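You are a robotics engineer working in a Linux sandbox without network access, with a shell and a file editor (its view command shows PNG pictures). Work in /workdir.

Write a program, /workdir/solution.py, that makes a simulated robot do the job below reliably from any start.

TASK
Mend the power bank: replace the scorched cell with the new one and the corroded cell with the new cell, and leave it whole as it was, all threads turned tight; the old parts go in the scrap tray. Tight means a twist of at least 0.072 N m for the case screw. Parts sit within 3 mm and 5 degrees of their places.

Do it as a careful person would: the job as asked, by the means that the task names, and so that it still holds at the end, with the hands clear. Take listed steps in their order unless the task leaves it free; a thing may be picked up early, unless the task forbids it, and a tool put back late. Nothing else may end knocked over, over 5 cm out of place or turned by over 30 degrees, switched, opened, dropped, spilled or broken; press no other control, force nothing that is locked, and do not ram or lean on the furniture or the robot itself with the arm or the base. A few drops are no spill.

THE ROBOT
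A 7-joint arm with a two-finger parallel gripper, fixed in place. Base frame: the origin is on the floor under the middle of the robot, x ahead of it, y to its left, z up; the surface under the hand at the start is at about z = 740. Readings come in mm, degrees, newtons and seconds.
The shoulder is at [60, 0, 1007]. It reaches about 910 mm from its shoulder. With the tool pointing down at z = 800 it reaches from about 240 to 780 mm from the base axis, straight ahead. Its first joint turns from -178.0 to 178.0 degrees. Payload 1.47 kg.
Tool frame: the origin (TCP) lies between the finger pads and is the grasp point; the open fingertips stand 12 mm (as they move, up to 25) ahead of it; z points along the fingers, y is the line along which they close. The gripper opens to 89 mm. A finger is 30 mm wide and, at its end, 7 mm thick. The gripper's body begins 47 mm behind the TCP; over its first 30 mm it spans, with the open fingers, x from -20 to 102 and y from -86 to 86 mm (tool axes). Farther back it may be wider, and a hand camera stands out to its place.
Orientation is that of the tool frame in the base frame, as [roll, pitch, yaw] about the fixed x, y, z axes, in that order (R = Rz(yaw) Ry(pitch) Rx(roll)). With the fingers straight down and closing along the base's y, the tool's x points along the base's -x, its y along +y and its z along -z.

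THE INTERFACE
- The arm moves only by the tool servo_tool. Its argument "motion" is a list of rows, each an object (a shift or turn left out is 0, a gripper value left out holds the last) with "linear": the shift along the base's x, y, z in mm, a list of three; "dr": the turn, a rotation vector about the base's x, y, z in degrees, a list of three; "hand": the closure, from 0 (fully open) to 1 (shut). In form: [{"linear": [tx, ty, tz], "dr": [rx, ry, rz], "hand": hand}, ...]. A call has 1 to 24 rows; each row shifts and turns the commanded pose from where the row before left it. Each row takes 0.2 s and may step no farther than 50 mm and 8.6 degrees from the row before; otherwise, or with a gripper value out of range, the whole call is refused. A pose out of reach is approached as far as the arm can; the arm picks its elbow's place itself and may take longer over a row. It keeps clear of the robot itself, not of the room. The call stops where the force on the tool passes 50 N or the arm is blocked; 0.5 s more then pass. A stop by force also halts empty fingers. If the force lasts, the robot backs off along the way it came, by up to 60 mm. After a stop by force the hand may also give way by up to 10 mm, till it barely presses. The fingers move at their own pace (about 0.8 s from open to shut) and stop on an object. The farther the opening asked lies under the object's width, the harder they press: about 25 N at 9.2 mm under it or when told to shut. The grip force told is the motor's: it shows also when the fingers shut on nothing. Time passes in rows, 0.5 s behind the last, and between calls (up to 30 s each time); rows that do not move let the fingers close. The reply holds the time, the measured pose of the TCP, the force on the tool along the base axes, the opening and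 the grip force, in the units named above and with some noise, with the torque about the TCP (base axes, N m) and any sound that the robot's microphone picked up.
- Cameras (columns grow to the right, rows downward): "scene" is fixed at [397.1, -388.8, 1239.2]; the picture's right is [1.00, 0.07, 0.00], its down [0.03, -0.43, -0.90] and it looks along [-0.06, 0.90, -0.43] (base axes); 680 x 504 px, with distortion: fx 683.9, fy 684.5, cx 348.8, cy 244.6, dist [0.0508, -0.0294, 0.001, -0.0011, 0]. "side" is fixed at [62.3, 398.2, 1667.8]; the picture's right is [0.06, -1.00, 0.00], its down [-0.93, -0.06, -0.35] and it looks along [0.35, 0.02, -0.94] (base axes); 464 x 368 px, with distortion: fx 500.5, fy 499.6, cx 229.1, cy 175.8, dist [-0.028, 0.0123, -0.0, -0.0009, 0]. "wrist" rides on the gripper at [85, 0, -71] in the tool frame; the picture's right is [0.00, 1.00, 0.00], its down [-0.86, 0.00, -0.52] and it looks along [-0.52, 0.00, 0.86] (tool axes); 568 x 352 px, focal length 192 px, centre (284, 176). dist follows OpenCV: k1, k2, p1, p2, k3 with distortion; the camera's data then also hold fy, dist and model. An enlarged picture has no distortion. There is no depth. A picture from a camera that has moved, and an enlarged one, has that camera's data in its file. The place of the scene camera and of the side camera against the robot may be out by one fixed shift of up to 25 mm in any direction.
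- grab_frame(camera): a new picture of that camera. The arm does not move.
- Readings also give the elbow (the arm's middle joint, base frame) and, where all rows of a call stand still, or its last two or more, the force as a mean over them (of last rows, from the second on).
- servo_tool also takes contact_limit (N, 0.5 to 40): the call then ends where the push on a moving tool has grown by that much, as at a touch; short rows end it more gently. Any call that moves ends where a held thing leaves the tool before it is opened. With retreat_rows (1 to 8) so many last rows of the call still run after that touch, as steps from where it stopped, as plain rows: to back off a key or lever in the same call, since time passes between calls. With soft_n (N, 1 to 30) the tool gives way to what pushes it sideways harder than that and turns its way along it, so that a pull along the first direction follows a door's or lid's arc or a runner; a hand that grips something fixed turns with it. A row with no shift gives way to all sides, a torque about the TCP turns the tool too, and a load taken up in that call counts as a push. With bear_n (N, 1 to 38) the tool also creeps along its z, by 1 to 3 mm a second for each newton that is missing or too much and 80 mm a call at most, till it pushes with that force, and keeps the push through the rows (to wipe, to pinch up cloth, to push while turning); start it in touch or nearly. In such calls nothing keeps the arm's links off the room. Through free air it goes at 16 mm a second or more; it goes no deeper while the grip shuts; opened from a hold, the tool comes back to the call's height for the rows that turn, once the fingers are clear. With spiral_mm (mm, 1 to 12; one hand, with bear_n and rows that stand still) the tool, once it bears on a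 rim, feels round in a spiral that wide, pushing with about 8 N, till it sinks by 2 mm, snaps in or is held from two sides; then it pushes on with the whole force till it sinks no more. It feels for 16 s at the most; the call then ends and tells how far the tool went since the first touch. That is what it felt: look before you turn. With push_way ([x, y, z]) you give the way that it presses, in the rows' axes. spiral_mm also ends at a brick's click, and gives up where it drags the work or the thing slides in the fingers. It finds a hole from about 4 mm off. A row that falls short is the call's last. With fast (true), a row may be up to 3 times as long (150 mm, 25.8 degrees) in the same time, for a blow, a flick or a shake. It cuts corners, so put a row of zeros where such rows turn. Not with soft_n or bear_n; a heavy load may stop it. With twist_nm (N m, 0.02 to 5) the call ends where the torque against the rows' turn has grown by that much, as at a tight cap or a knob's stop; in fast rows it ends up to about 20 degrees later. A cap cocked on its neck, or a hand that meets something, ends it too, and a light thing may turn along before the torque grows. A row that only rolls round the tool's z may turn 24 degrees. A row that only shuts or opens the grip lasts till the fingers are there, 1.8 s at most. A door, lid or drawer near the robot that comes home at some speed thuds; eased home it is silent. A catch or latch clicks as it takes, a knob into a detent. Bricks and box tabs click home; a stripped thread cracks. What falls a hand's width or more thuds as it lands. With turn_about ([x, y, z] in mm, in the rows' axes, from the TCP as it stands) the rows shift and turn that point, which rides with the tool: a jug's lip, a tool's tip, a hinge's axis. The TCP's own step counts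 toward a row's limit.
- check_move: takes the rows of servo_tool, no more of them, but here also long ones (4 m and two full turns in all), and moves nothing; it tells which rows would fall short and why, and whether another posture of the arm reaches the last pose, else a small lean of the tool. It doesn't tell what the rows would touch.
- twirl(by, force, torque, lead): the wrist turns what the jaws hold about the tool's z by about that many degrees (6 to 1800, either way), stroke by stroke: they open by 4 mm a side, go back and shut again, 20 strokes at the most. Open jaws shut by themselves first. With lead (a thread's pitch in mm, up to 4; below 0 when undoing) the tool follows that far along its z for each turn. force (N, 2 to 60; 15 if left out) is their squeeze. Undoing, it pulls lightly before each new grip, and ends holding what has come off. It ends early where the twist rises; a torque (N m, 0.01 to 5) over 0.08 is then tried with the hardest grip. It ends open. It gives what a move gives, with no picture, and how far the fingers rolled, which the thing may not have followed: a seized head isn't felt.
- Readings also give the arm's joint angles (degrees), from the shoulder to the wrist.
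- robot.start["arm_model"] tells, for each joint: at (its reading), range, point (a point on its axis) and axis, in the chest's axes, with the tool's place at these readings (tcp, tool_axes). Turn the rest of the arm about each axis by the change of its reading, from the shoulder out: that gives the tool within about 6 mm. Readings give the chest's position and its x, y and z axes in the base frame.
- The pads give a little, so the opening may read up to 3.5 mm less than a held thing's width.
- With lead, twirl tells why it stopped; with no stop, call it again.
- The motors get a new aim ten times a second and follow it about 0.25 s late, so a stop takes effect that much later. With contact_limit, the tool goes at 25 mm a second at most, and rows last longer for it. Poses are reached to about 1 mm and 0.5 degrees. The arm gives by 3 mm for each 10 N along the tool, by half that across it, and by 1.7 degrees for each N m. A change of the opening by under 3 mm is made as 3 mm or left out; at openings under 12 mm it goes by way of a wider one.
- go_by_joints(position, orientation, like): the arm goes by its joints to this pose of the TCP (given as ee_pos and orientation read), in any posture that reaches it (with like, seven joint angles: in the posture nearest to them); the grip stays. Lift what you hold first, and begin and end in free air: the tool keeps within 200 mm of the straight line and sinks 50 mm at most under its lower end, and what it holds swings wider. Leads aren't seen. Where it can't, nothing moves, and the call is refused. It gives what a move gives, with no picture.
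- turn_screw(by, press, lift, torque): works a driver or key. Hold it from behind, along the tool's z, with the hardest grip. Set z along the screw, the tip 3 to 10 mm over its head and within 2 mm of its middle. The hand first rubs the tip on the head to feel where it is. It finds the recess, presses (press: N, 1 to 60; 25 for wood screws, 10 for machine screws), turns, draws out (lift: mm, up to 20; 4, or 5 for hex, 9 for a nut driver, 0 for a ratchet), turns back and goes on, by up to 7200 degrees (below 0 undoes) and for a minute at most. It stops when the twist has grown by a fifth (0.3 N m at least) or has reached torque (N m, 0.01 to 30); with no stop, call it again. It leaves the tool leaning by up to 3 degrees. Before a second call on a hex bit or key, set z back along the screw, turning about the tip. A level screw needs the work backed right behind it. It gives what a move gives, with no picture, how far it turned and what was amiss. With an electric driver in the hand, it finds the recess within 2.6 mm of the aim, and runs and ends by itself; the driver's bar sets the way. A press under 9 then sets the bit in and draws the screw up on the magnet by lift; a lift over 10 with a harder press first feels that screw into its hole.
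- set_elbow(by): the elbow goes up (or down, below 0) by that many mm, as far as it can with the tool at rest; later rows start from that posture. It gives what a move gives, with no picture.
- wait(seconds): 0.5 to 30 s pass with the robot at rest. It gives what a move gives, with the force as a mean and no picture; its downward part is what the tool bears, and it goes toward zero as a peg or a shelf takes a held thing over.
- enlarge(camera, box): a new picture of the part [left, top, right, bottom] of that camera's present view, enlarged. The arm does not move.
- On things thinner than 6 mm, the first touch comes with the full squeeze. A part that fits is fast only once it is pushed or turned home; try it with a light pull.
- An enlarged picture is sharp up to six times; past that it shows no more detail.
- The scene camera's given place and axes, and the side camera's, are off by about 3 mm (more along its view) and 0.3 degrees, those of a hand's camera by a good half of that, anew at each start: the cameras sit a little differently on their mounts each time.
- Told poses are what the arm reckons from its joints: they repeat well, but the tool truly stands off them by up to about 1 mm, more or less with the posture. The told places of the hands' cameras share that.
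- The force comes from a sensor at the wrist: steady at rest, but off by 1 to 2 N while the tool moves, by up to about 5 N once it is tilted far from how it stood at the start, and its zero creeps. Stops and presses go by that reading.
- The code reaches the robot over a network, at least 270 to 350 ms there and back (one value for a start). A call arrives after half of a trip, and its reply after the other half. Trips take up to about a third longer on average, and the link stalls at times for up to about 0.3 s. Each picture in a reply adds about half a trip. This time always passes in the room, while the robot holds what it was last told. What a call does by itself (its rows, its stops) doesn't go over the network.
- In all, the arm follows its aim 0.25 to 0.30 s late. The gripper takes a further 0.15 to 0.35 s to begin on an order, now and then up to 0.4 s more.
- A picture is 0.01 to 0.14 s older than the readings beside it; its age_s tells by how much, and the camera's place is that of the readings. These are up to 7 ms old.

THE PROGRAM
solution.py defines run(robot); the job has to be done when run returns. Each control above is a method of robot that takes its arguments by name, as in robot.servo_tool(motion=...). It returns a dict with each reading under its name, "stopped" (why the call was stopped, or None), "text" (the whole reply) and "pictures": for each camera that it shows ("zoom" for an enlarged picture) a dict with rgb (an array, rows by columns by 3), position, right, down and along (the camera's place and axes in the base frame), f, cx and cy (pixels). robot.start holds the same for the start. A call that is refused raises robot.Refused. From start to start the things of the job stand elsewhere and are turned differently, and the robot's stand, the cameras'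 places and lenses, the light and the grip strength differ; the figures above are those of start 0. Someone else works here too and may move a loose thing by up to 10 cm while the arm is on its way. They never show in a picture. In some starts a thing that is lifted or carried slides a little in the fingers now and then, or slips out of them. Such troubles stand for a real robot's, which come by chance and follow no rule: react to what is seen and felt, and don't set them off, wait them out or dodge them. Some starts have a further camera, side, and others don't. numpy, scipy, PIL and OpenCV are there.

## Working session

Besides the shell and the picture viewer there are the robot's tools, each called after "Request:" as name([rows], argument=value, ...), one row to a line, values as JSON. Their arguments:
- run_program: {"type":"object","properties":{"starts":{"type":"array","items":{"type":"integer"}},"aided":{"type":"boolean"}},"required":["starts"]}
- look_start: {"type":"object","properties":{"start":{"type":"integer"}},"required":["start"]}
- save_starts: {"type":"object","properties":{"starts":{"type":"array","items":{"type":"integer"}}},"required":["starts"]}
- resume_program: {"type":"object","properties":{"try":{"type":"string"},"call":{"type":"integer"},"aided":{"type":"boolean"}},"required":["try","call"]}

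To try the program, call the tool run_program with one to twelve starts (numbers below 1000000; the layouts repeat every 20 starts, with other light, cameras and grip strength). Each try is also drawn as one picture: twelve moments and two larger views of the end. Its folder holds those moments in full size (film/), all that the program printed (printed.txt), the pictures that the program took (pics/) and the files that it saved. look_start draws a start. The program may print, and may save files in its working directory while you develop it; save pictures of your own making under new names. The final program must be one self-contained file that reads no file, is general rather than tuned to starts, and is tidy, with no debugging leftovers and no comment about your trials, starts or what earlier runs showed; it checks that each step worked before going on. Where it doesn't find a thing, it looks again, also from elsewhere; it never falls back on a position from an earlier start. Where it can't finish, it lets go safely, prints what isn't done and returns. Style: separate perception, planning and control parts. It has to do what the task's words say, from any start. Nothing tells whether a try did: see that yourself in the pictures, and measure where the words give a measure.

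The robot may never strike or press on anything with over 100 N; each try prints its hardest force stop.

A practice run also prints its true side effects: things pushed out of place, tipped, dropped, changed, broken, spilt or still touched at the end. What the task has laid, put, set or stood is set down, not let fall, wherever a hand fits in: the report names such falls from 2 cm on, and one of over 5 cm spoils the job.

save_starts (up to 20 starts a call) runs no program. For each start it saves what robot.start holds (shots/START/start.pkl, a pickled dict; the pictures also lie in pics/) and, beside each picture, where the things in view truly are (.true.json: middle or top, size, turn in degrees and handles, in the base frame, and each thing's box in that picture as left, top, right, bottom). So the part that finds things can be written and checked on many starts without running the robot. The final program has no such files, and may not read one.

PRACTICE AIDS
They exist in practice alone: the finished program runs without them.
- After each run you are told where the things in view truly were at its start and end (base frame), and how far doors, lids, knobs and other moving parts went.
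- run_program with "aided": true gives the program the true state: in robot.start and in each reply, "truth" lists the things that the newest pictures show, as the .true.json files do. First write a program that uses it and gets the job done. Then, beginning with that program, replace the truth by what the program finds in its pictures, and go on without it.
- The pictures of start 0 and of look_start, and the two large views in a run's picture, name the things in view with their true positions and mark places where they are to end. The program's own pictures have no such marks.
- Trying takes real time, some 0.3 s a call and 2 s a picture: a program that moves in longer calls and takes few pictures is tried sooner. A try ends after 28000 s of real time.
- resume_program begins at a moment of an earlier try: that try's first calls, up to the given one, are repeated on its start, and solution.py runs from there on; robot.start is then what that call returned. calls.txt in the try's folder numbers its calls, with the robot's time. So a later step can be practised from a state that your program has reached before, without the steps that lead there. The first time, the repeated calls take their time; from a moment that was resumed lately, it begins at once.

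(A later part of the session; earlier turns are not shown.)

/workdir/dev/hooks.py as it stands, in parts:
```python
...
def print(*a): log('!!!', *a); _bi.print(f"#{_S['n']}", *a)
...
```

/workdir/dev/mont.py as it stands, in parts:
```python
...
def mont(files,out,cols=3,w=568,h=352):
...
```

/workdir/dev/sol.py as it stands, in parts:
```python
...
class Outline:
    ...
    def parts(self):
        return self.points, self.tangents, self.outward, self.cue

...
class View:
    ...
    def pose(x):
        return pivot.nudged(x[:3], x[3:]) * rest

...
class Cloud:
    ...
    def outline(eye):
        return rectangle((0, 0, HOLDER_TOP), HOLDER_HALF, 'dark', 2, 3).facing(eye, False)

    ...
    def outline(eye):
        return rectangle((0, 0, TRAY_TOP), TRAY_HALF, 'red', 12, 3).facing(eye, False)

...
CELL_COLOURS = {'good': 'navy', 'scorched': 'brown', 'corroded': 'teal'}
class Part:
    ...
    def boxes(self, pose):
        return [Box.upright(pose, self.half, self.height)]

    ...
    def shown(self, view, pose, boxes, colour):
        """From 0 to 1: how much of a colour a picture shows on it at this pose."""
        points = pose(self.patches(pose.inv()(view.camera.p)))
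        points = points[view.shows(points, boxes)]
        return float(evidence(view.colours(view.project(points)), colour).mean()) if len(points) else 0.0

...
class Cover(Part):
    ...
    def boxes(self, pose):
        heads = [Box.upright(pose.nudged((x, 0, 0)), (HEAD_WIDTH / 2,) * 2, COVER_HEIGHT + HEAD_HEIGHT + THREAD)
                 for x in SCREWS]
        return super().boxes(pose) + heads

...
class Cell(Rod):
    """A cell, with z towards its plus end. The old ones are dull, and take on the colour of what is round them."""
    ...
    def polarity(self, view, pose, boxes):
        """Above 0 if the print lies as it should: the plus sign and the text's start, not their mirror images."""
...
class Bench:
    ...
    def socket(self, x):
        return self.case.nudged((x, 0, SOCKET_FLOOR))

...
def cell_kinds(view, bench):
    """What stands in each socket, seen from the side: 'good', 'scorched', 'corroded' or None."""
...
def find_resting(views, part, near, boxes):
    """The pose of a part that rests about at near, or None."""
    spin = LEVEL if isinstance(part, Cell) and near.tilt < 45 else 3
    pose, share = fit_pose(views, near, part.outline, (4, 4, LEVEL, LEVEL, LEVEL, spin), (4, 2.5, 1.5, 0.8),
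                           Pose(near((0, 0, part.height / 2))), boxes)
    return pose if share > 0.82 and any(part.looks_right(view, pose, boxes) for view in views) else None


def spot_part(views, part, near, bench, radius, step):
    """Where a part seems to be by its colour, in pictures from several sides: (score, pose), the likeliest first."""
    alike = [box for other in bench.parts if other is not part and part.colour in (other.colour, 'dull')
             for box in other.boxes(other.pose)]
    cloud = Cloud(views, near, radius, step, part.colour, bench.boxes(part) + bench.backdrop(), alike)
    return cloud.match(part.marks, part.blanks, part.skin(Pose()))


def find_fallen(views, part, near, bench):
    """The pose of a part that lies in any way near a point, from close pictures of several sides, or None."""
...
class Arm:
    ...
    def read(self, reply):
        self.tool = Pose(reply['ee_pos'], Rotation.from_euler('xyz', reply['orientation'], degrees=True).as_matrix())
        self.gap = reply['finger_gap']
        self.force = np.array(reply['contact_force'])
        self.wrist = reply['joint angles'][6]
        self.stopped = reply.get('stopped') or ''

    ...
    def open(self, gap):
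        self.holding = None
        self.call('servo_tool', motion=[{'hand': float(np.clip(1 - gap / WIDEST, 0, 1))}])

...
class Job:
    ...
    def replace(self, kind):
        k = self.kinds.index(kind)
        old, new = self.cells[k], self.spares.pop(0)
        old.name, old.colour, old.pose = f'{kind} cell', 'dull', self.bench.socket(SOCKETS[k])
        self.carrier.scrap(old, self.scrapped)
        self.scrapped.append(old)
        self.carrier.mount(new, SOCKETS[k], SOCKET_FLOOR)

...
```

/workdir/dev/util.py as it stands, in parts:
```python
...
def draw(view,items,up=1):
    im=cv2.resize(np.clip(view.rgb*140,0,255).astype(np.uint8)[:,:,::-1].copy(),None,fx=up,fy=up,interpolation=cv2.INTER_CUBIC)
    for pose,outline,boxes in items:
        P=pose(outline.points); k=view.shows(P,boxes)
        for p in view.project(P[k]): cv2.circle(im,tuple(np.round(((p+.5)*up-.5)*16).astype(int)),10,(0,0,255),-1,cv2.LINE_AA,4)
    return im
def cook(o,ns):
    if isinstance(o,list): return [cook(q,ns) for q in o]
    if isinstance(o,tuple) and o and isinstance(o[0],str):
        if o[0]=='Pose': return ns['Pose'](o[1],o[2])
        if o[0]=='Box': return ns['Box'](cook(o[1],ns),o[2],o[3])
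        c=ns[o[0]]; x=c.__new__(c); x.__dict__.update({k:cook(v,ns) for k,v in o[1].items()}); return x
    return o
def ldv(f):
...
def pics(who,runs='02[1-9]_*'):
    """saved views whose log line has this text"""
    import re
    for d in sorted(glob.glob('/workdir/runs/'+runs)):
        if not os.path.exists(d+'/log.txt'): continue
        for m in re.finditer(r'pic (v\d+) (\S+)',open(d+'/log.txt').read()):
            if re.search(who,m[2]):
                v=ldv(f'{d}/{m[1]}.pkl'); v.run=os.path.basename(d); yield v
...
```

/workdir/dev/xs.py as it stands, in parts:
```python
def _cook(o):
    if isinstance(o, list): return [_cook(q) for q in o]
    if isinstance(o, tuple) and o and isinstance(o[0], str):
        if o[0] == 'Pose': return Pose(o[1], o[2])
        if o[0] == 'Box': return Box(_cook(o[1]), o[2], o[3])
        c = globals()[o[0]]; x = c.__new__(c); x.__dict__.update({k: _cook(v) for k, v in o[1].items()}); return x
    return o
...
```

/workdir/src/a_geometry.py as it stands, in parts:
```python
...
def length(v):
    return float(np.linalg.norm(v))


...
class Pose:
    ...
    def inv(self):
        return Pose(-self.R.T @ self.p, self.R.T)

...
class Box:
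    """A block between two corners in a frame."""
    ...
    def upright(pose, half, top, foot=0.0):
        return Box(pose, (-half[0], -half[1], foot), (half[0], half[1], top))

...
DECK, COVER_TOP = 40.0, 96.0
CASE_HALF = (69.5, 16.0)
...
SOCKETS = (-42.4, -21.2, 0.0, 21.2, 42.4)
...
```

```bash
cd /workdir && cat dev/hooks.py dev/xs.py dev/x7.py dev/util.py dev/build.py dev/lg.sh dev/show.py; ls; ls runs 2>/dev/null | tail -30
```

```text
import sys as _sys, pickle as _pickle, time as _time, os as _os, traceback as _tb, builtins as _bi
np.set_printoptions(suppress=True, precision=2, linewidth=220)
_LOG = open('log.txt', 'a'); _S = {'n': 0, 'pic': 0, 'job': None, 't': 0}
def log(*a): _bi.print(*a, file=_LOG, flush=True)
def print(*a): log('!!!', *a); _bi.print(f"#{_S['n']}", *a)
def _frame():
    return _S['bench'].fixture if 'bench' in _S else Pose()
def loc(p):
    if isinstance(p, Pose):
        q = _frame().inv() * p; up = q.R[:, 2] * np.sign(q.R[2, 2])
        return f"{np.round(q.p, 2)} y{q.yaw:.1f} t{np.round(np.degrees(np.arcsin(up[:2])), 1)}"
    return np.round(_frame().inv()(p), 2)
def _who(skip=2):
    f = _sys._getframe(skip); names = []
    while f and len(names) < 12:
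        if not f.f_code.co_name.startswith(('_', '<')): names.append(f.f_code.co_name)
        f = f.f_back
    names = [n for n in names if n not in ('call', 'follow', 'run', 'fit_pose', 'mend', 'travel', 'move', 'view', 'close', 'wide', 'step', 'persist')]
    return '<'.join(names[:3])
class _Robot:
    def __init__(s, r): s._r = r; s.start = r.start; s.Refused = r.Refused
    def __getattr__(s, name):
        def _call(**k):
            r = getattr(s._r, name)(**k); _S['n'] += 1
            known = {'stopped','text','t','ee_pos','orientation','contact_force','ft_torque','finger_gap','grip_force','joint angles','elbow',"joints allow a turn about the tool's z of",'chest position','chest axes','truth','pictures', 'mean force'}
            if 'ee_pos' in r and name not in ('grab_frame', 'enlarge'):
                tool = Pose(r['ee_pos'], Rotation.from_euler('xyz', r['orientation'], degrees=True).as_matrix()); _S['t'] = r['t']
                log(f"#{_S['n']} {r['t']:.0f}s {_who()}", loc(tool), 'F', np.round(_frame().R.T @ r['contact_force'], 1), 'T', np.round(_frame().R.T @ r['ft_torque'], 3).tolist(), 'g', r['finger_gap'], r['grip_force'], 'q7', round(r['joint angles'][6]),
                    ('STOP ' + r['stopped'][:100]) if r['stopped'] else '', {a: b for a, b in r.items() if a not in known and not a.startswith('stopped')} or '')
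                if name == 'turn_screw': log('   text:', r['text'].split('ee_pos')[0][:300].replace('\n', ' | '), '...', r['text'][-200:].replace('\n', ' | '))
            elif name == 'check_move': log(f"#{_S['n']} check", r['text'][:200].replace('\n', ' '))
            _S['reply'] = r
            return r
        return _call
def _raw(o):
    if isinstance(o, Pose): return ('Pose', o.p, o.R)
    if isinstance(o, Box): return ('Box', _raw(o.pose), o.low, o.high)
    if isinstance(o, (Part, Bench)): return (type(o).__name__, {k: _raw(v) for k, v in o.__dict__.items() if k != 'table' or _S.get('table')})
    if isinstance(o, list): return [_raw(q) for q in o]
    return o
_view_init = View.__init__
def _vi(self, picture, camera, white=None, boxes=(), tool=None):
    _view_init(self, picture, camera, white, boxes, tool); _S['pic'] += 1; self.name = f"v{_S['pic']:03d}"
    j = _S['job']; c = j and j.carrier; e = j and j.scout and j.scout.eyes
    if 'bench' in _S and _S['bench'].table and not _os.path.exists('table.pkl'): _pickle.dump(_S['bench'].table, open('table.pkl', 'wb'))
    _pickle.dump(dict(picture=dict(picture), camera=_raw(camera), white=white, boxes=_raw(list(boxes)), tool=_raw(tool), bench=_raw(_S.get('bench')), held=_raw(c and c.held), who=_who(), n=_S['n'],
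                      eyes=e and (e.errors, e.mount, e.white), kinds=j and j.kinds), open(self.name + '.pkl', 'wb'))
    log(f"  #{_S['n']} pic", self.name, _who(), 'f', round(self.f))
View.__init__ = _vi
_fit0 = fit
def fit(place, sigma, reaches):
    x, share = _fit0(place, sigma, reaches); ims = {}
    for view, camera, pose, outline, boxes in place(x):
        im = ims.setdefault(view.name, np.clip(view.rgb * 150, 0, 255).astype(np.uint8)[:, :, ::-1].copy())
        P = pose(outline.points)
        for p in view.project(P[view.shows(P, boxes)], camera): cv2.circle(im, tuple(np.round(p * 16).astype(int)), 8, (0, 0, 255), -1, cv2.LINE_AA, 4)
    for n, im in ims.items(): cv2.imwrite(f"{n}_{_who().split('<')[0]}.jpg", im)
    log('  fit', _who(), list(ims), 'x', x, 'share %.2f' % share)
    return x, share
_search0 = search
def search(view, *a, **k):
    r = _search0(view, *a, **k); log('  search', _who(), view.name, [(round(s, 2), loc(p)) for s, p in r]); return r
_job_init, _bench_init = Job.__init__, Bench.__init__
def _ji(self, robot): _S['job'] = self; _job_init(self, robot)
def _bi_(self, f): _S['bench'] = self; _bench_init(self, f)
Job.__init__, Bench.__init__ = _ji, _bi_
def truth(*names):
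    r = _S['job'].arm.robot._r.grab_frame(camera='scene'); _S['n'] += 1
    for t in r.get('truth', []):
        if 'centre' in t and any(n in t['name'] for n in names): log('   TRUTH', t['name'], loc(t['centre']), t['size'], t['yaw'], t['tilt'], t['foot_top_z'])
_run0 = run
def run(robot):
    try: _run0(_Robot(robot))
    except Exception: log(_tb.format_exc()); _bi.print(_tb.format_exc()[-600:])
    log('END', _S['t'])
    if 'bench' in _S:
        for p in _S['bench'].parts: log('   part', p.name, np.round(p.middle, 1), loc(p.pose))
def _spy(name):
    f = globals()[name]
    def _g(*a, **k):
        r = f(*a, **k); show = lambda r: loc(r) if isinstance(r, Pose) else ('hold', np.round(r.tool.p, 1), round(r.tool.tilt)) if isinstance(r, Hold) else [show(q) for q in r] if isinstance(r, (list, tuple)) else r
        log('  >', name, show(r)); return r
    globals()[name] = _g
for _n in ('cell_kinds', 'find_cap', 'find_tip', 'fit_pose', 'choose_hold'): _spy(_n)
def _spym(cls, name):
    f = getattr(cls, name)
    def _g(self, *a, **k):
        r = f(self, *a, **k); log('  >', name, r); return r
    setattr(cls, name, _g)
_spym(Screws, 'height')
def _cook(o):
    if isinstance(o, list): return [_cook(q) for q in o]
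    if isinstance(o, tuple) and o and isinstance(o[0], str):
        if o[0] == 'Pose': return Pose(o[1], o[2])
        if o[0] == 'Box': return Box(_cook(o[1]), o[2], o[3])
        c = globals()[o[0]]; x = c.__new__(c); x.__dict__.update({k: _cook(v) for k, v in o[1].items()}); return x
    return o
def scene(job, p, zoom=6, cam='scene'):
    robot = job.arm.robot
    pic = robot.grab_frame(camera=cam)['pictures'][cam]; v = _S.get(cam) or View(pic, told_camera(pic)); _S[cam] = v
    c = v.project(np.array(p)); h = v.size / 2 / zoom; c = np.clip(c, h, v.size - h)
    pic = robot.enlarge(camera=cam, box=[*(c - h).tolist(), *(c + h).tolist()])['pictures']['zoom']; z = View(pic, told_camera(pic))
    cv2.imwrite(z.name + '_scene.jpg', z.raw[:, :, ::-1].astype('uint8'))
def restore(robot, run, name):
    """A Job with the state of that picture; the arm is where the resumed call left it."""
    robot.start = dict(robot.start, **robot._r.wait(seconds=0.5)); job = Job(robot)
    robot.start['pictures'] = {'scene': 0, 'wrist': 0}
    d = _pickle.load(open(f'/workdir/runs/{run}/v{name:03d}.pkl', 'rb'))
    b = job.bench = _S['bench'] = _cook(d['bench']); b.table = _pickle.load(open(f'/workdir/runs/{run}/table.pkl', 'rb'))
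    s = job.scout = Scout.__new__(Scout); s.arm, s.eyes, s.bench = job.arm, Eyes(job.arm), b
    s.eyes.errors, s.eyes.mount, s.eyes.white = d['eyes']
    job.carrier = Carrier(s); job.carrier.held = _cook(d['held']); job.kinds = d['kinds']
    job.cover, job.board = b.parts[:2]; job.cells = b.parts[2:7]; job.spares = b.parts[7:9]; job.driver = b.parts[9]
    job.screws = Screws(job.carrier, job.cover, job.driver)
    if job.carrier.held: job.arm.holding = job.arm.gap
    return job
def _which(robot, table):
    """The entry of table whose key (x, y) is the tool's place."""
    p = np.array(robot._r.wait(seconds=0.5)['ee_pos'])
    return table[min(table, key=lambda k: length(p[:2] - k))]
def _run0(robot):
    run, pic, c = _which(robot, {(484.,118.): ('028_start56', 54, (405, 119, 754)), (368.,-151.): ('028_start54', 25, (365, -186, 763)), (320.,570.): ('028_start50', 21, (306, 585, 750))})
    job = restore(robot, run, pic); s = job.scout; c = np.array(c, float)
    s.circle(c, lambda: s.eyes.close(c, 70))
    s.circle(c, s.eyes.wide)
import sys,pickle,glob,os; sys.path.insert(0,'/workdir/dev')
import numpy as np,cv2
from scipy.spatial.transform import Rotation
np.set_printoptions(suppress=True,precision=2,linewidth=170)
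def draw(view,items,up=1):
    im=cv2.resize(np.clip(view.rgb*140,0,255).astype(np.uint8)[:,:,::-1].copy(),None,fx=up,fy=up,interpolation=cv2.INTER_CUBIC)
    for pose,outline,boxes in items:
        P=pose(outline.points); k=view.shows(P,boxes)
        for p in view.project(P[k]): cv2.circle(im,tuple(np.round(((p+.5)*up-.5)*16).astype(int)),10,(0,0,255),-1,cv2.LINE_AA,4)
    return im
def cook(o,ns):
    if isinstance(o,list): return [cook(q,ns) for q in o]
    if isinstance(o,tuple) and o and isinstance(o[0],str):
        if o[0]=='Pose': return ns['Pose'](o[1],o[2])
        if o[0]=='Box': return ns['Box'](cook(o[1],ns),o[2],o[3])
        c=ns[o[0]]; x=c.__new__(c); x.__dict__.update({k:cook(v,ns) for k,v in o[1].items()}); return x
    return o
def ldv(f):
    d=pickle.load(open(f,'rb'))
    if 'camera' not in d:
        import sol_old as sol
        return sol.View(d['picture'],d['white'],d['mount'],d['tool'] and sol.Pose(*d['tool']),d['gap'])
    import sol; ns=sol.__dict__
    v=sol.View(d['picture'],cook(d['camera'],ns),d['white'],cook(d['boxes'],ns),cook(d['tool'],ns))
    v.bench=cook(d['bench'],ns); v.held=cook(d['held'],ns); v.who=d['who']; v.n=d['n']; v.name=os.path.basename(f)[:-4]
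    t=os.path.dirname(f)+'/table.pkl'
    if v.bench and os.path.exists(t): v.bench.table=pickle.load(open(t,'rb'))
    return v
def pics(who,runs='02[1-9]_*'):
    """saved views whose log line has this text"""
    import re
    for d in sorted(glob.glob('/workdir/runs/'+runs)):
        if not os.path.exists(d+'/log.txt'): continue
        for m in re.finditer(r'pic (v\d+) (\S+)',open(d+'/log.txt').read()):
            if re.search(who,m[2]):
                v=ldv(f'{d}/{m[1]}.pkl'); v.run=os.path.basename(d); yield v
def loc(v,p):
    q=v.bench.fixture.inv()*p; up=q.R[:,2]
    return f"{np.round(q.p,1)} y{q.yaw:.1f} up{np.round(up,2)}"
import sys,glob
src=''.join(open(f).read() for f in sorted(glob.glob('/workdir/src/*.py')))
open('/workdir/dev/sol.py','w').write(src)
if len(sys.argv)>1 and sys.argv[1]=='final': open('/workdir/solution.py','w').write(src)
elif len(sys.argv)>1: open('/workdir/solution.py','w').write(src+'\n\n'+open('/workdir/dev/hooks.py').read()+''.join('\n\n'+open(f).read() for f in sys.argv[2:]))
#!/bin/bash
# lg.sh RUN FROM TO [width]: log lines between two call numbers, shortened
awk -v a=$2 -v b=$3 '{ if (match($0,/#[0-9]+/)) n=substr($0,RSTART+1,RLENGTH-1)+0; if (n>=a && n<=b) print }' /workdir/runs/$1/log.txt | sed -E 's/: the force on the tool changed.*//; s/STOP stopped in row/STOP/; s/\{.mean force.: (\[[^]]*\])\}/M\1/; s/ T \[[^,]*, [^,]*, ([^]]*)\]/ Tz \1/; s/ +/ /g; s/\[ /[/g; s/ \]/]/g; s/ f [0-9]+ \[568 352\]//; s/view<//; s/ q7 -?[0-9]+//' | cut -c1-${4:-170}
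import sys; sys.path.insert(0,'/workdir/dev')
from util import *; from mont import mont
# usage: show.py RUN COLS n n n ...   (fit overlay if there is one)
r=f'/workdir/runs/{sys.argv[1]}/'; ims=[]
for a in sys.argv[3:]:
    if ':' in a: rr,a=a.split(':'); r=f'/workdir/runs/{rr}/'
    raw=a.endswith('r'); lo,_,hi=a.rstrip('r').partition('-')
    for n in range(int(lo),int(hi or lo)+1):
        j=sorted(glob.glob(r+f'v{n:03d}_*.jpg'),key=os.path.getmtime)
        im=cv2.imread(j[-1]) if j and not raw else draw(ldv(r+f'v{n:03d}.pkl'),[])
        cv2.putText(im,f'{r.split("/")[-2]} {n}',(4,14),0,.5,(0,255,255),1); ims.append(im)
mont(ims,'/workdir/tmp/a.png',int(sys.argv[2]))
dev
pics
runs
shots
solution.py
src
src_028
src_old
start0
tmp
024_start28
025_start29
026_start21
027_start34
027_start35
027_start36
027_start37
027_start38
027_start39
027_start40
027_start41
027_start42
027_start43
027_start44
027_start46
028_start47
028_start48
028_start49
028_start50
028_start51
028_start52
028_start53
028_start54
028_start55
028_start56
028_start57
028_start58
029_start54
030_start56
031_start50
```

```bash
cd /workdir && python3 dev/build.py && for f in t3 t6 t4 t7 h1; do echo "=== $f"; cat tmp/$f.py; done
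```

```text
=== t3
import sys,time; sys.path.insert(0,'/workdir/dev')
from util import *; from sol import *
for v in pics('^overviews','02[12]_*'):
    p=spot_holder(v,v.bench.fixture); print(v.run[4:],v.name,p and loc(v,p)[:20],end='; ')
print()
for v in pics('^look_at_holder','02[12]_*'):
    p=find_holder(v,v.bench.holder); print(v.run[4:],p and loc(v,p)[:27],end='; ')
print()
for v in pics('^look_at_cells','02[12]_*'):
    deck=[Box.upright(v.bench.case, CASE_HALF, DECK + 4)]
    print(v.run,v.name,[k and k[:2] for k in cell_kinds(v,v.bench)],np.array([[Cell(k,None,k).shown(v,v.bench.socket(x),deck) for k in CELL_COLOURS] for x in SOCKETS[:4]]).round(2).tolist())
=== t6
import sys,time; sys.path.insert(0,'/workdir/dev')
from util import *; from sol import *; import collections
B=collections.defaultdict(list)
for v in pics('^sight','02[127]_*'):
    c=[p for p in v.bench.parts if not isinstance(p,Driver) and p.name!='cell']
    gap=2*min(abs(v.boxes[2].low[1]),abs(v.boxes[2].high[1]))
    c=[p for p in c if isinstance(p,Cover)] if gap>40 or 'cover' in v.who else [p for p in c if isinstance(p,Board)] if gap<27 else [p for p in c if isinstance(p,Cell)]
    part=min(c,key=lambda p:length((p.middle-v.tool.p)[:2])); boxes=v.bench.boxes(part)
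    r=find_resting(v,part,boxes)
    if r is None: print(v.run,v.name,v.who,part.name,'NONE')
    else: B[part.name,v.who].append(length(r.p-part.pose.p))
for k,d in B.items(): print(k,len(d),np.percentile(d,[0,50,100]))
=== t4
import sys,time; sys.path.insert(0,'/workdir/dev')
from util import *; from sol import *
rng=np.random.default_rng(0); import collections; B=collections.defaultdict(list); t0=time.time(); n=0
for v in pics('^in_hand','02[12]_*'):
    gap=2*min(abs(v.boxes[2].low[1]),abs(v.boxes[2].high[1])); P=v.bench.parts
    part=P[0] if gap>28 else P[1] if gap<15 else (P[7] if int(v.name[1:])<29 else P[8])
    boxes=v.bench.boxes(part); h=find_held(v,part,v.held,boxes); n+=1
    if h is None: print(v.run,v.name,part.name,'NONE'); continue
    def diff(a,b):
        pad=b.inv()((0,0,12)); return np.r_[a(pad)-b(pad),turn_of(a.R@b.R.T)]
    d=diff(h,v.held); m=np.abs(part.skin(h)-part.skin(v.held)).max()
    if m>1.5: print(v.run,v.name,part.name,d.round(1),round(m,1),round(part.shown(v,v.tool*h,boxes),2))
    else: B[part.name].append(d)
    if n%3: continue
    drop,sw,dx=rng.uniform(0,20),rng.uniform(-15,15),rng.uniform(-3,3)
    g=h.swung((0,sw,0),np.array([0,0,12.])).shifted((dx,0,-drop)); h2=find_held(v,part,g,boxes); n0=1
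    if h2 is None or np.abs(part.skin(h2)-part.skin(h)).max()>1.5: print('   synth fail',v.run,v.name,part.name,np.round([drop,sw,dx],1),h2 and diff(h2,h).round(1))
for k,d in B.items(): print(k,len(d),np.mean(d,0),np.std(d,0))
print((time.time()-t0)/n)
=== t7
import sys,time; sys.path.insert(0,'/workdir/dev')
from util import *; from sol import *
for v in pics('^in_hand','02[128]_*'):
    gap=2*min(abs(v.boxes[2].low[1]),abs(v.boxes[2].high[1])); P=v.bench.parts
    part=P[0] if gap>28 else P[1] if gap<15 else min(P[7:9],key=lambda p:(p.pose.p[2]>748, P.index(p)))
    boxes=v.bench.boxes(part); h=find_held(v,part,v.held,boxes)
    if h is None: print(v.run,v.name,part.name,'NONE'); continue
    def diff(a,b):
        pad=b.inv()((0,0,12)); return np.r_[a(pad)-b(pad),turn_of(a.R@b.R.T)]
    d=diff(h,v.held); m=np.abs(part.skin(h)-part.skin(v.held)).max()
    if m>2: print(v.run,v.name,v.who,part.name,d.round(1),round(m,1))
=== h1
import sys,time; sys.path.insert(0,'/workdir/dev')
from util import *; from sol import *; import collections; from mont import mont
S=collections.defaultdict(list)
for v in pics('^hunt','02[278]_*'): S[v.run].append(v)
def ring(r,zs,n=6): return np.vstack([circle((0,0,z),r,'any',n).points for z in zs])
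M={'Cell':(ring(4.5,range(6,60,6),4),np.vstack([ring(15,(12,32,52)),ring(3,(-8,73),4)])),
   'Board':(np.array(list(product(range(-63,64,9),(-9,9),[1.6])),float),rectangle((0,0,1.6),(73,19),'any',step=12).points),
   'Cover':(np.array(list(product((-33,-30,-27,27,30,33),[0],[56])),float),np.array(list(product((-45,-30,-15,0,15,30,45),(-9,9),[56]))+[(x,0,56) for x in (-45,-15,0,15,45)],float)),
   'Driver':(np.vstack([ring(8,(88,93)),ring(8,[49])])+(6,3.4,0),np.vstack([ring(24,(49,90)),ring(6,(68,30,108))])+(6,3.4,0))}
ims=[]
for run,vs in S.items():
    if len(vs)<4 or not any(a in run for a in sys.argv[1:]): continue
    b=vs[0].bench; lost=[p for p in b.parts if p.lost][0]
    for part in [lost]+[p for p in b.parts[:2] if p is not lost and p.pose.p[2]<750 and length((p.middle-lost.middle)[:2])<150]:
        col={'Cell':'navy' if part.colour=='navy' else 'dull','Board':'green','Cover':'black','Driver':'yellow'}[type(part).__name__]
        t=time.time(); alike=[x for p in b.parts if p is not part and not isinstance(p,Cover) for x in p.boxes(p.pose)]
        c=Cloud(vs,lost.middle,180,3,col,b.boxes(part)+b.backdrop(),alike); t1=time.time()-t
        r=c.match(*M[type(part).__name__],part.skin(Pose()))
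        print(run,part.name,'was',part.middle.round(),'%.1f %.1f'%(t1,time.time()-t),[(round(s,2),p((0,0,part.height/2)).round().tolist(),round(p.tilt)) for s,p in r])
```

```bash
cd /workdir && python3 - <<'E'
import re
# patch old pickles on load
for f in ('dev/util.py','dev/hooks.py'):
    s=open(f).read()
    if f.endswith('util.py'):
        s=s.replace("x.__dict__.update({k:cook(v,ns) for k,v in o[1].items()}); return x",
"""x.__dict__.update({k:cook(v,ns) for k,v in o[1].items()})
        if o[0]!='Bench':
            x.__dict__.setdefault('rested',x.pose); x.__dict__.setdefault('lost',False)
            if x.__dict__.get('colour') in ('brown','teal'): x.colour='dull'
        return x""")
    else:
        s=s.replace("x.__dict__.update({k: _cook(v) for k, v in o[1].items()}); return x",
"""x.__dict__.update({k: _cook(v) for k, v in o[1].items()})
        if o[0] != 'Bench':
            x.__dict__.setdefault('rested', x.pose)
            if x.__dict__.get('colour') in ('brown', 'teal'): x.colour = 'dull'
        return x""")
    open(f,'w').write(s)
E
cat > tmp/t3.py <<'E'
import sys,time; sys.path.insert(0,'/workdir/dev')
from util import *; from sol import *
for v in pics('^look_at_cells','02[1278]_*'):
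    deck=[Box.upright(v.bench.case, CASE_HALF, DECK + 4)]
    A=np.array([[Cell(k,None).shown(v,v.bench.socket(x),deck,CELL_COLOURS[k]) for k in CELL_COLOURS] for x in SOCKETS])
    s=np.sort(A,1)
    print(v.run,v.name,[k and k[:2] for k in cell_kinds(v,v.bench)],s[:,2].round(2),s[:,1].round(2))
E
cat > tmp/t6.py <<'E'
import sys,time; sys.path.insert(0,'/workdir/dev')
from util import *; from sol import *; import collections, sol
B=collections.defaultdict(list)
f0=sol.fit_pose; last={}
def fp(*a,**k):
    r=f0(*a,**k); last['r']=r; return r
sol.fit_pose=fp
for v in pics('^sight','02[1278]_*'):
    c=[p for p in v.bench.parts if not isinstance(p,Driver) and p.name!='cell']
    gap=2*min(abs(v.boxes[2].low[1]),abs(v.boxes[2].high[1]))
    c=[p for p in c if isinstance(p,Cover)] if gap>40 or 'cover' in v.who else [p for p in c if isinstance(p,Board)] if gap<27 else [p for p in c if isinstance(p,Cell)]
    part=min(c,key=lambda p:length((p.middle-v.tool.p)[:2])); boxes=v.bench.boxes(part)
    r=find_resting([v],part,part.pose,boxes)
    sh=last['r'][1]; col=part.shown(v,last['r'][0],boxes,part.colour)
    if r is None: print(v.run,v.name,v.who,part.name,'NONE',round(sh,2),round(col,2))
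    else: B[part.name,v.who].append((length(r.p-part.pose.p),sh,col))
for k,d in B.items(): print(k,len(d),np.percentile(d,[0,50,100],axis=0).T.round(2).tolist())
E
python3 tmp/t3.py; python3 tmp/t6.py
```

```text
021_start2 v017 ['go', 'sc', 'go', 'co', 'go'] [0.99 0.45 1.   0.57 0.93] [0.   0.18 0.   0.   0.  ]
021_start2 v018 ['go', 'sc', 'go', 'co', 'go'] [0.94 0.4  0.99 0.6  0.97] [0.   0.18 0.   0.   0.  ]
021_start2 v019 ['go', 'sc', 'go', 'co', 'go'] [0.95 0.37 0.98 0.59 1.  ] [0.   0.25 0.   0.   0.  ]
021_start2 v036 ['go', 'go', 'go', 'go', 'go'] [1.   1.   1.   1.   0.98] [0. 0. 0. 0. 0.]
021_start4 v017 ['go', 'sc', 'go', 'co', 'go'] [0.93 0.49 0.99 0.61 0.93] [0.   0.19 0.   0.   0.  ]
021_start4 v034 ['go', 'go', 'go', 'go', 'go'] [0.97 1.   1.   0.99 0.99] [0. 0. 0. 0. 0.]
021_start5 v017 ['go', 'sc', 'go', 'co', 'go'] [0.99 0.4  1.   0.58 0.91] [0.   0.16 0.   0.   0.  ]
021_start5 v018 ['go', 'sc', 'go', 'co', 'go'] [0.94 0.41 0.96 0.63 0.93] [0.   0.18 0.   0.   0.  ]
021_start5 v019 ['go', 'sc', 'go', 'co', 'go'] [0.95 0.32 0.97 0.62 0.96] [0.   0.24 0.   0.   0.  ]
022_start20 v017 ['go', 'sc', 'go', 'co', 'go'] [0.98 0.43 1.   0.59 0.92] [0.   0.18 0.   0.   0.  ]
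022_start21 v017 ['go', 'sc', 'go', 'co', 'go'] [0.93 0.51 1.   0.58 0.91] [0.   0.16 0.   0.   0.  ]
022_start21 v034 ['go', 'go', 'go', 'go', 'go'] [0.98 1.   1.   1.   0.96] [0. 0. 0. 0. 0.]
022_start23 v017 ['go', 'sc', 'go', 'co', 'go'] [0.99 0.42 1.   0.6  0.9 ] [0.   0.16 0.   0.   0.  ]
022_start23 v034 ['go', 'go', 'go', 'go', 'go'] [1.   1.   1.   0.99 0.95] [0. 0. 0. 0. 0.]
022_start25 v017 ['go', 'sc', 'go', 'co', 'go'] [0.96 0.5  1.   0.6  0.91] [0.   0.16 0.   0.   0.  ]
022_start25 v034 ['go', 'go', 'go', 'go', 'go'] [1.   1.   1.   0.97 0.94] [0. 0. 0. 0. 0.]
022_start26 v017 ['go', 'sc', 'go', 'co', 'go'] [0.98 0.46 0.99 0.58 0.88] [0.   0.18 0.   0.   0.  ]
022_start26 v034 ['go', 'go', 'go', 'go', 'go'] [0.98 1.   1.   0.99 0.96] [0. 0. 0. 0. 0.]
022_start27 v017 ['go', 'sc', 'go', 'co', 'go'] [0.97 0.48 0.99 0.59 0.95] [0.  0.2 0.  0.  0. ]
022_start28 v017 ['go', 'sc', 'go', 'co', 'go'] [0.93 0.48 0.99 0.59 0.94] [0.   0.17 0.   0.   0.  ]
022_start29 v017 ['go', 'sc', 'go', 'co', 'go'] [0.98 0.43 1.   0.62 0.97] [0.   0.17 0.   0.   0.  ]
022_start29 v034 ['go', 'go', 'go', 'go', 'go'] [1.   1.   1.   0.99 0.97] [0. 0. 0. 0. 0.]
022_start30 v017 ['go', 'sc', 'go', 'co', 'go'] [0.98 0.48 1.   0.56 0.91] [0.   0.19 0.   0.   0.  ]
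022_start31 v017 ['go', 'sc', 'go', 'co', 'go'] [0.96 0.42 0.99 0.61 0.96] [0.   0.22 0.   0.   0.  ]
022_start31 v034 ['go', 'go', 'go', 'go', 'go'] [1.   1.   1.   0.98 0.99] [0. 0. 0. 0. 0.]
022_start32 v017 ['go', 'sc', 'go', 'co', 'go'] [0.96 0.44 0.99 0.59 0.96] [0.   0.19 0.   0.   0.  ]
022_start33 v017 ['go', 'sc', 'go', 'co', 'go'] [0.99 0.43 1.   0.56 0.91] [0.   0.19 0.   0.   0.  ]
022_start33 v034 ['go', 'go', 'go', 'go', 'go'] [1.   1.   1.   0.98 0.98] [0. 0. 0. 0. 0.]
027_start34 v018 ['go', 'sc', 'go', 'co', 'go'] [0.93 0.51 1.   0.57 0.92] [0.   0.17 0.   0.   0.  ]
027_start35 v018 ['go', 'sc', 'go', 'co', 'go'] [0.99 0.43 1.   0.63 0.94] [0.   0.17 0.   0.   0.  ]
027_start36 v018 ['go', 'sc', 'go', 'co', 'go'] [1.   0.47 1.   0.58 0.87] [0.   0.17 0.   0.   0.  ]
027_start37 v018 ['go', 'sc', 'go', 'co', 'go'] [0.98 0.48 1.   0.63 0.98] [0.  0.2 0.  0.  0. ]
027_start38 v018 ['go', 'sc', 'go', 'co', 'go'] [0.97 0.43 1.   0.61 0.91] [0.   0.16 0.   0.   0.  ]
027_start39 v018 ['go', 'sc', 'go', 'co', 'go'] [0.96 0.49 1.   0.59 0.93] [0.   0.19 0.   0.   0.  ]
027_start40 v018 ['go', 'sc', 'go', 'co', 'go'] [0.96 0.5  1.   0.62 0.97] [0.   0.18 0.   0.   0.  ]
027_start41 v018 ['go', 'sc', 'go', 'co', 'go'] [0.97 0.45 1.   0.61 0.89] [0.   0.22 0.   0.   0.  ]
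027_start42 v018 ['go', 'sc', 'go', 'co', 'go'] [0.99 0.44 1.   0.57 0.92] [0.   0.19 0.   0.   0.  ]
027_start43 v018 ['go', 'sc', 'go', 'co', 'go'] [0.98 0.46 1.   0.55 0.89] [0.   0.16 0.   0.   0.  ]
027_start44 v018 ['go', 'sc', 'go', 'co', 'go'] [0.99 0.4  0.99 0.59 0.89] [0.   0.19 0.   0.   0.  ]
027_start46 v018 ['go', 'sc', 'go', 'co', 'go'] [0.96 0.47 1.   0.59 0.96] [0.   0.17 0.   0.   0.  ]
028_start47 v018 ['go', 'sc', 'go', 'co', 'go'] [0.95 0.46 1.   0.56 0.91] [0.   0.16 0.   0.   0.  ]
028_start47 v035 ['go', 'go', 'go', 'go', 'go'] [0.97 1.   1.   1.   0.98] [0. 0. 0. 0. 0.]
028_start48 v018 ['go', 'sc', 'go', 'co', 'go'] [0.95 0.51 1.   0.61 0.97] [0.   0.18 0.   0.   0.  ]
028_start48 v035 ['go', 'go', 'go', 'go', 'go'] [1.   1.   1.   0.99 0.97] [0. 0. 0. 0. 0.]
028_start49 v018 ['go', 'sc', 'go', 'co', 'go'] [0.99 0.42 1.   0.57 0.92] [0.   0.19 0.   0.   0.  ]
028_start49 v035 ['go', 'go', 'go', 'go', 'go'] [1.   1.   0.99 0.92 0.96] [0. 0. 0. 0. 0.]
028_start50 v018 ['go', 'sc', 'go', 'co', 'go'] [1.   0.45 1.   0.56 0.91] [0.   0.16 0.   0.   0.  ]
028_start51 v018 ['go', 'sc', 'go', 'co', 'go'] [0.98 0.48 1.   0.54 0.91] [0.   0.19 0.   0.   0.  ]
028_start51 v035 ['go', 'go', 'go', 'go', 'go'] [0.99 1.   1.   0.99 0.97] [0. 0. 0. 0. 0.]
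028_start52 v018 ['go', 'sc', 'go', 'co', 'go'] [0.97 0.44 1.   0.63 0.96] [0.   0.19 0.   0.   0.  ]
028_start52 v035 ['go', 'go', 'go', 'go', 'go'] [0.99 1.   1.   1.   1.  ] [0. 0. 0. 0. 0.]
028_start53 v018 ['go', 'sc', 'go', 'co', 'go'] [0.96 0.5  1.   0.59 0.93] [0.   0.17 0.   0.   0.  ]
028_start53 v035 ['go', 'go', 'go', 'go', 'go'] [0.99 1.   1.   0.99 0.97] [0. 0. 0. 0. 0.]
028_start54 v018 ['go', 'sc', 'go', 'co', 'go'] [0.96 0.4  1.   0.62 0.89] [0.   0.17 0.   0.   0.  ]
028_start55 v018 ['go', 'sc', 'go', 'co', 'go'] [0.96 0.46 1.   0.57 0.91] [0.   0.15 0.   0.   0.  ]
028_start55 v037 ['go', 'go', 'go', 'go', 'go'] [0.97 0.99 1.   1.   0.97] [0. 0. 0. 0. 0.]
028_start56 v018 ['go', 'sc', 'go', 'co', 'go'] [0.94 0.45 1.   0.59 0.95] [0.   0.18 0.   0.   0.  ]
028_start56 v037 ['go', 'go', 'go', 'go', 'go'] [1.   1.   1.   0.99 0.96] [0. 0. 0. 0. 0.]
028_start57 v018 ['go', 'sc', 'go', 'co', 'go'] [0.96 0.47 1.   0.62 0.96] [0.   0.19 0.   0.   0.  ]
028_start57 v035 ['go', 'go', 'go', 'go', 'go'] [0.99 1.   1.   0.99 0.99] [0. 0. 0. 0. 0.]
028_start58 v018 ['go', 'sc', 'go', 'co', 'go'] [0.97 0.42 1.   0.61 0.98] [0.   0.21 0.   0.   0.  ]
028_start58 v035 ['go', 'go', 'go', 'go', 'go'] [1.   1.   1.   0.99 0.97] [0. 0. 0. 0. 0.]
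021_start2 v029 sight<pick<scrap corroded cell NONE 1.0 0.25
021_start2 v031 sight<put<scrap corroded cell NONE 0.99 0.06
021_start4 v029 sight<put<scrap corroded cell NONE 0.99 0.05
022_start20 v025 sight<pick<mount new cell NONE 0.57 0.0
028_start53 v037 sight<pick<mount board NONE 0.45 0.55
('cover', 'sight<pick<park') 39 [[0.12, 0.44, 1.27], [0.98, 0.99, 1.0], [0.97, 1.0, 1.0]]
('cover', 'sight<put<park') 39 [[0.04, 0.39, 0.73], [0.98, 1.0, 1.0], [1.0, 1.0, 1.0]]
('board', 'sight<pick<park') 39 [[0.08, 0.4, 1.03], [0.93, 0.97, 1.0], [0.99, 1.0, 1.0]]
('board', 'sight<put<park') 39 [[0.04, 0.43, 0.92], [0.95, 1.0, 1.0], [1.0, 1.0, 1.0]]
('scorched cell', 'sight<pick<scrap') 38 [[0.12, 0.35, 0.72], [0.95, 1.0, 1.0], [0.0, 0.05, 0.24]]
('scorched cell', 'sight<put<scrap') 33 [[0.07, 0.56, 1.17], [0.96, 0.99, 1.0], [0.43, 0.5, 0.62]]
('new cell', 'sight<pick<mount') 52 [[0.17, 0.6, 4.5], [0.93, 1.0, 1.0], [0.95, 0.97, 0.98]]
('new cell', 'sight<put<mount') 49 [[0.07, 0.57, 1.47], [1.0, 1.0, 1.0], [0.9, 0.94, 1.0]]
('board', 'sight<pick<mount') 18 [[0.12, 0.22, 0.39], [0.95, 1.0, 1.0], [1.0, 1.0, 1.0]]
('board', 'sight<put<mount') 17 [[0.07, 0.47, 1.02], [0.93, 0.96, 0.99], [0.99, 1.0, 1.0]]
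('cover', 'sight<pick<mount') 17 [[0.05, 0.2, 0.5], [0.98, 1.0, 1.0], [1.0, 1.0, 1.0]]
('cover', 'sight<put<mount') 16 [[0.08, 0.37, 1.03], [0.98, 0.99, 1.0], [0.99, 1.0, 1.0]]
('cover', 'sight<look_at_cover<do_up') 16 [[0.09, 0.27, 0.54], [0.96, 1.0, 1.0], [0.99, 1.0, 1.0]]
('cover', 'sight<look_at_cover<with_driver') 16 [[0.22, 0.46, 1.64], [0.98, 1.0, 1.0], [0.96, 1.0, 1.0]]
('cover', 'sight<look_at_cover<check') 13 [[0.03, 0.38, 0.93], [0.98, 1.0, 1.0], [0.98, 1.0, 1.0]]
('corroded cell', 'sight<pick<scrap') 29 [[0.04, 0.36, 0.84], [1.0, 1.0, 1.0], [0.31, 0.66, 0.79]]
('cover', 'sight<look_at_cover<by_hand') 2 [[0.23, 0.27, 0.31], [1.0, 1.0, 1.0], [1.0, 1.0, 1.0]]
('corroded cell', 'sight<put<scrap') 27 [[0.08, 0.53, 1.19], [0.93, 1.0, 1.0], [0.54, 0.69, 0.79]]
```

```bash
cd /workdir && python3 tmp/t7.py; cat > tmp/h2.py <<'E'
import sys,time; sys.path.insert(0,'/workdir/dev')
from util import *; from sol import *; import sol; from mont import mont
f0=sol.fit_pose
def fp(*a,**k):
    r=f0(*a,**k); print('      fit',round(r[1],2),r[0].p.round(1),r[0].R[:,2].round(2)); return r
sol.fit_pose=fp
ims=[]
for run,k,c in (('029_start54',7,(365,-186,763)),('030_start56',9,(405,119,754)),('031_start50',3,(306,585,750))):
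    vs=[ldv(f'/workdir/runs/{run}/v{n:03d}.pkl') for n in range(1,9)]
    b=vs[0].bench; part=b.parts[k]; c=np.array(c,float)
    if part.name=='cell': part.colour='dull'
    print(run,part.name,part.colour,[p.name for p in b.parts])
    t=time.time(); sp=spot_part(vs[4:],part,c+(20,-15,0),b,180,3.0); print('  spots',[(round(s,2),p((0,0,part.height/2)).round().tolist(),p.R[:,2].round(2).tolist()) for s,p in sp[:3]],time.time()-t)
    t=time.time(); sp=spot_part(vs[:4],part,c,b,90,2.0); print('  close',[(round(s,2),p((0,0,part.height/2)).round().tolist(),p.R[:,2].round(2).tolist()) for s,p in sp[:3]],time.time()-t)
    t=time.time(); p=find_fallen(vs[:4],part,c,b); print('  ->',p and (p((0,0,part.height/2)).round(1),p.R[:,2].round(2)),time.time()-t)
    if p and isinstance(part,Cell): print('   pol',[round(part.polarity(v,p,b.boxes(part)),4) for v in vs[:4]])
    for v in vs[:4]: ims.append(draw(v,[(p,part.outline(p.inv()(v.camera.p)),b.boxes(part))] if p else []))
mont(ims,'/workdir/tmp/a.png',4)
E
python3 tmp/h2.py
```

```text
021_start5 v011 in_hand<check_grip<park cover [ 0.3 -0.1  6.9 -0.  -0.  -0.1] 6.9
022_start23 v041 in_hand<check_grip<mount cover [ 0.2  0.1  5.4  0.  -0.1 -0. ] 5.5
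022_start27 v024 in_hand<check_grip<mount new cell [-0.5 -0.   6.6 -0.   0.4 -0. ] 6.7
022_start27 v025 in_hand<check_grip<lower new cell [ 4.4 -0.1  1.8 -0.  -5.3  0. ] 4.7
022_start29 v041 in_hand<check_grip<mount cover [-2.6  0.1 13.8  0.  -0.4 -0.1] 14.2
029_start54 new cell navy ['cover', 'board', 'cell', 'scorched cell', 'cell', 'cell', 'cell', 'new cell', 'new cell', 'screwdriver']
  spots [(0.91, [364.0, -187.0, 764.0], [0.85, 0.01, 0.53])] 0.9770147800445557
  close [(0.93, [364.0, -187.0, 763.0], [0.82, 0.01, 0.58])] 1.61250638961792
      fit 0.84 [ 337.9 -188.3  745.9] [0.87 0.03 0.49]
      fit 0.84 [ 395.2 -186.4  778.1] [-0.87 -0.03 -0.49]
  -> (array([ 366.2, -187.3,  761.9]), array([0.87, 0.03, 0.49])) 1.8197169303894043
   pol [0.0161, 0.0023, 0.0068, -0.0009]
030_start56 screwdriver yellow ['cover', 'board', 'cell', 'scorched cell', 'cell', 'corroded cell', 'cell', 'new cell', 'new cell', 'screwdriver']
  spots [(0.6, [407.0, 120.0, 761.0], [-0.59, 0.8, 0.02]), (0.02, [427.0, 100.0, 793.0], [-0.45, 0.49, -0.74])] 0.5737900733947754
  close [(0.67, [407.0, 119.0, 762.0], [-0.58, 0.81, 0.13]), (0.07, [424.0, 103.0, 798.0], [-0.42, 0.4, -0.81])] 0.8526771068572998
      fit 0.57 [434.4  79.1 756.3] [-0.56  0.83  0.05]
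      fit 0.34 [352.5 193.5 781.7] [ 0.57 -0.76 -0.3 ]
  -> None 0.9773397445678711
031_start50 scorched cell dull ['cover', 'board', 'cell', 'scorched cell', 'cell', 'cell', 'cell', 'new cell', 'new cell', 'screwdriver']
  spots [(0.79, [306.0, 585.0, 749.0], [0.33, -0.94, -0.03]), (0.21, [218.0, 420.0, 803.0], [-0.1, -0.76, -0.65]), (0.18, [179.0, 399.0, 782.0], [0.53, 0.16, 0.83])] 1.6750004291534424
  close [(0.96, [306.0, 587.0, 747.0], [-0.34, 0.94, 0.02])] 1.0967707633972168
      fit 0.84 [316.2 557.1 748.4] [-0.33  0.94 -0.  ]
      fit 0.85 [294.8 618.4 748.4] [ 0.33 -0.94 -0.  ]
  -> (array([305.5, 587.8, 748.4]), array([-0.33,  0.94,  0.  ])) 1.3706309795379639
   pol [0.0323, 0.0282, 0.0175, 0.0098]
```

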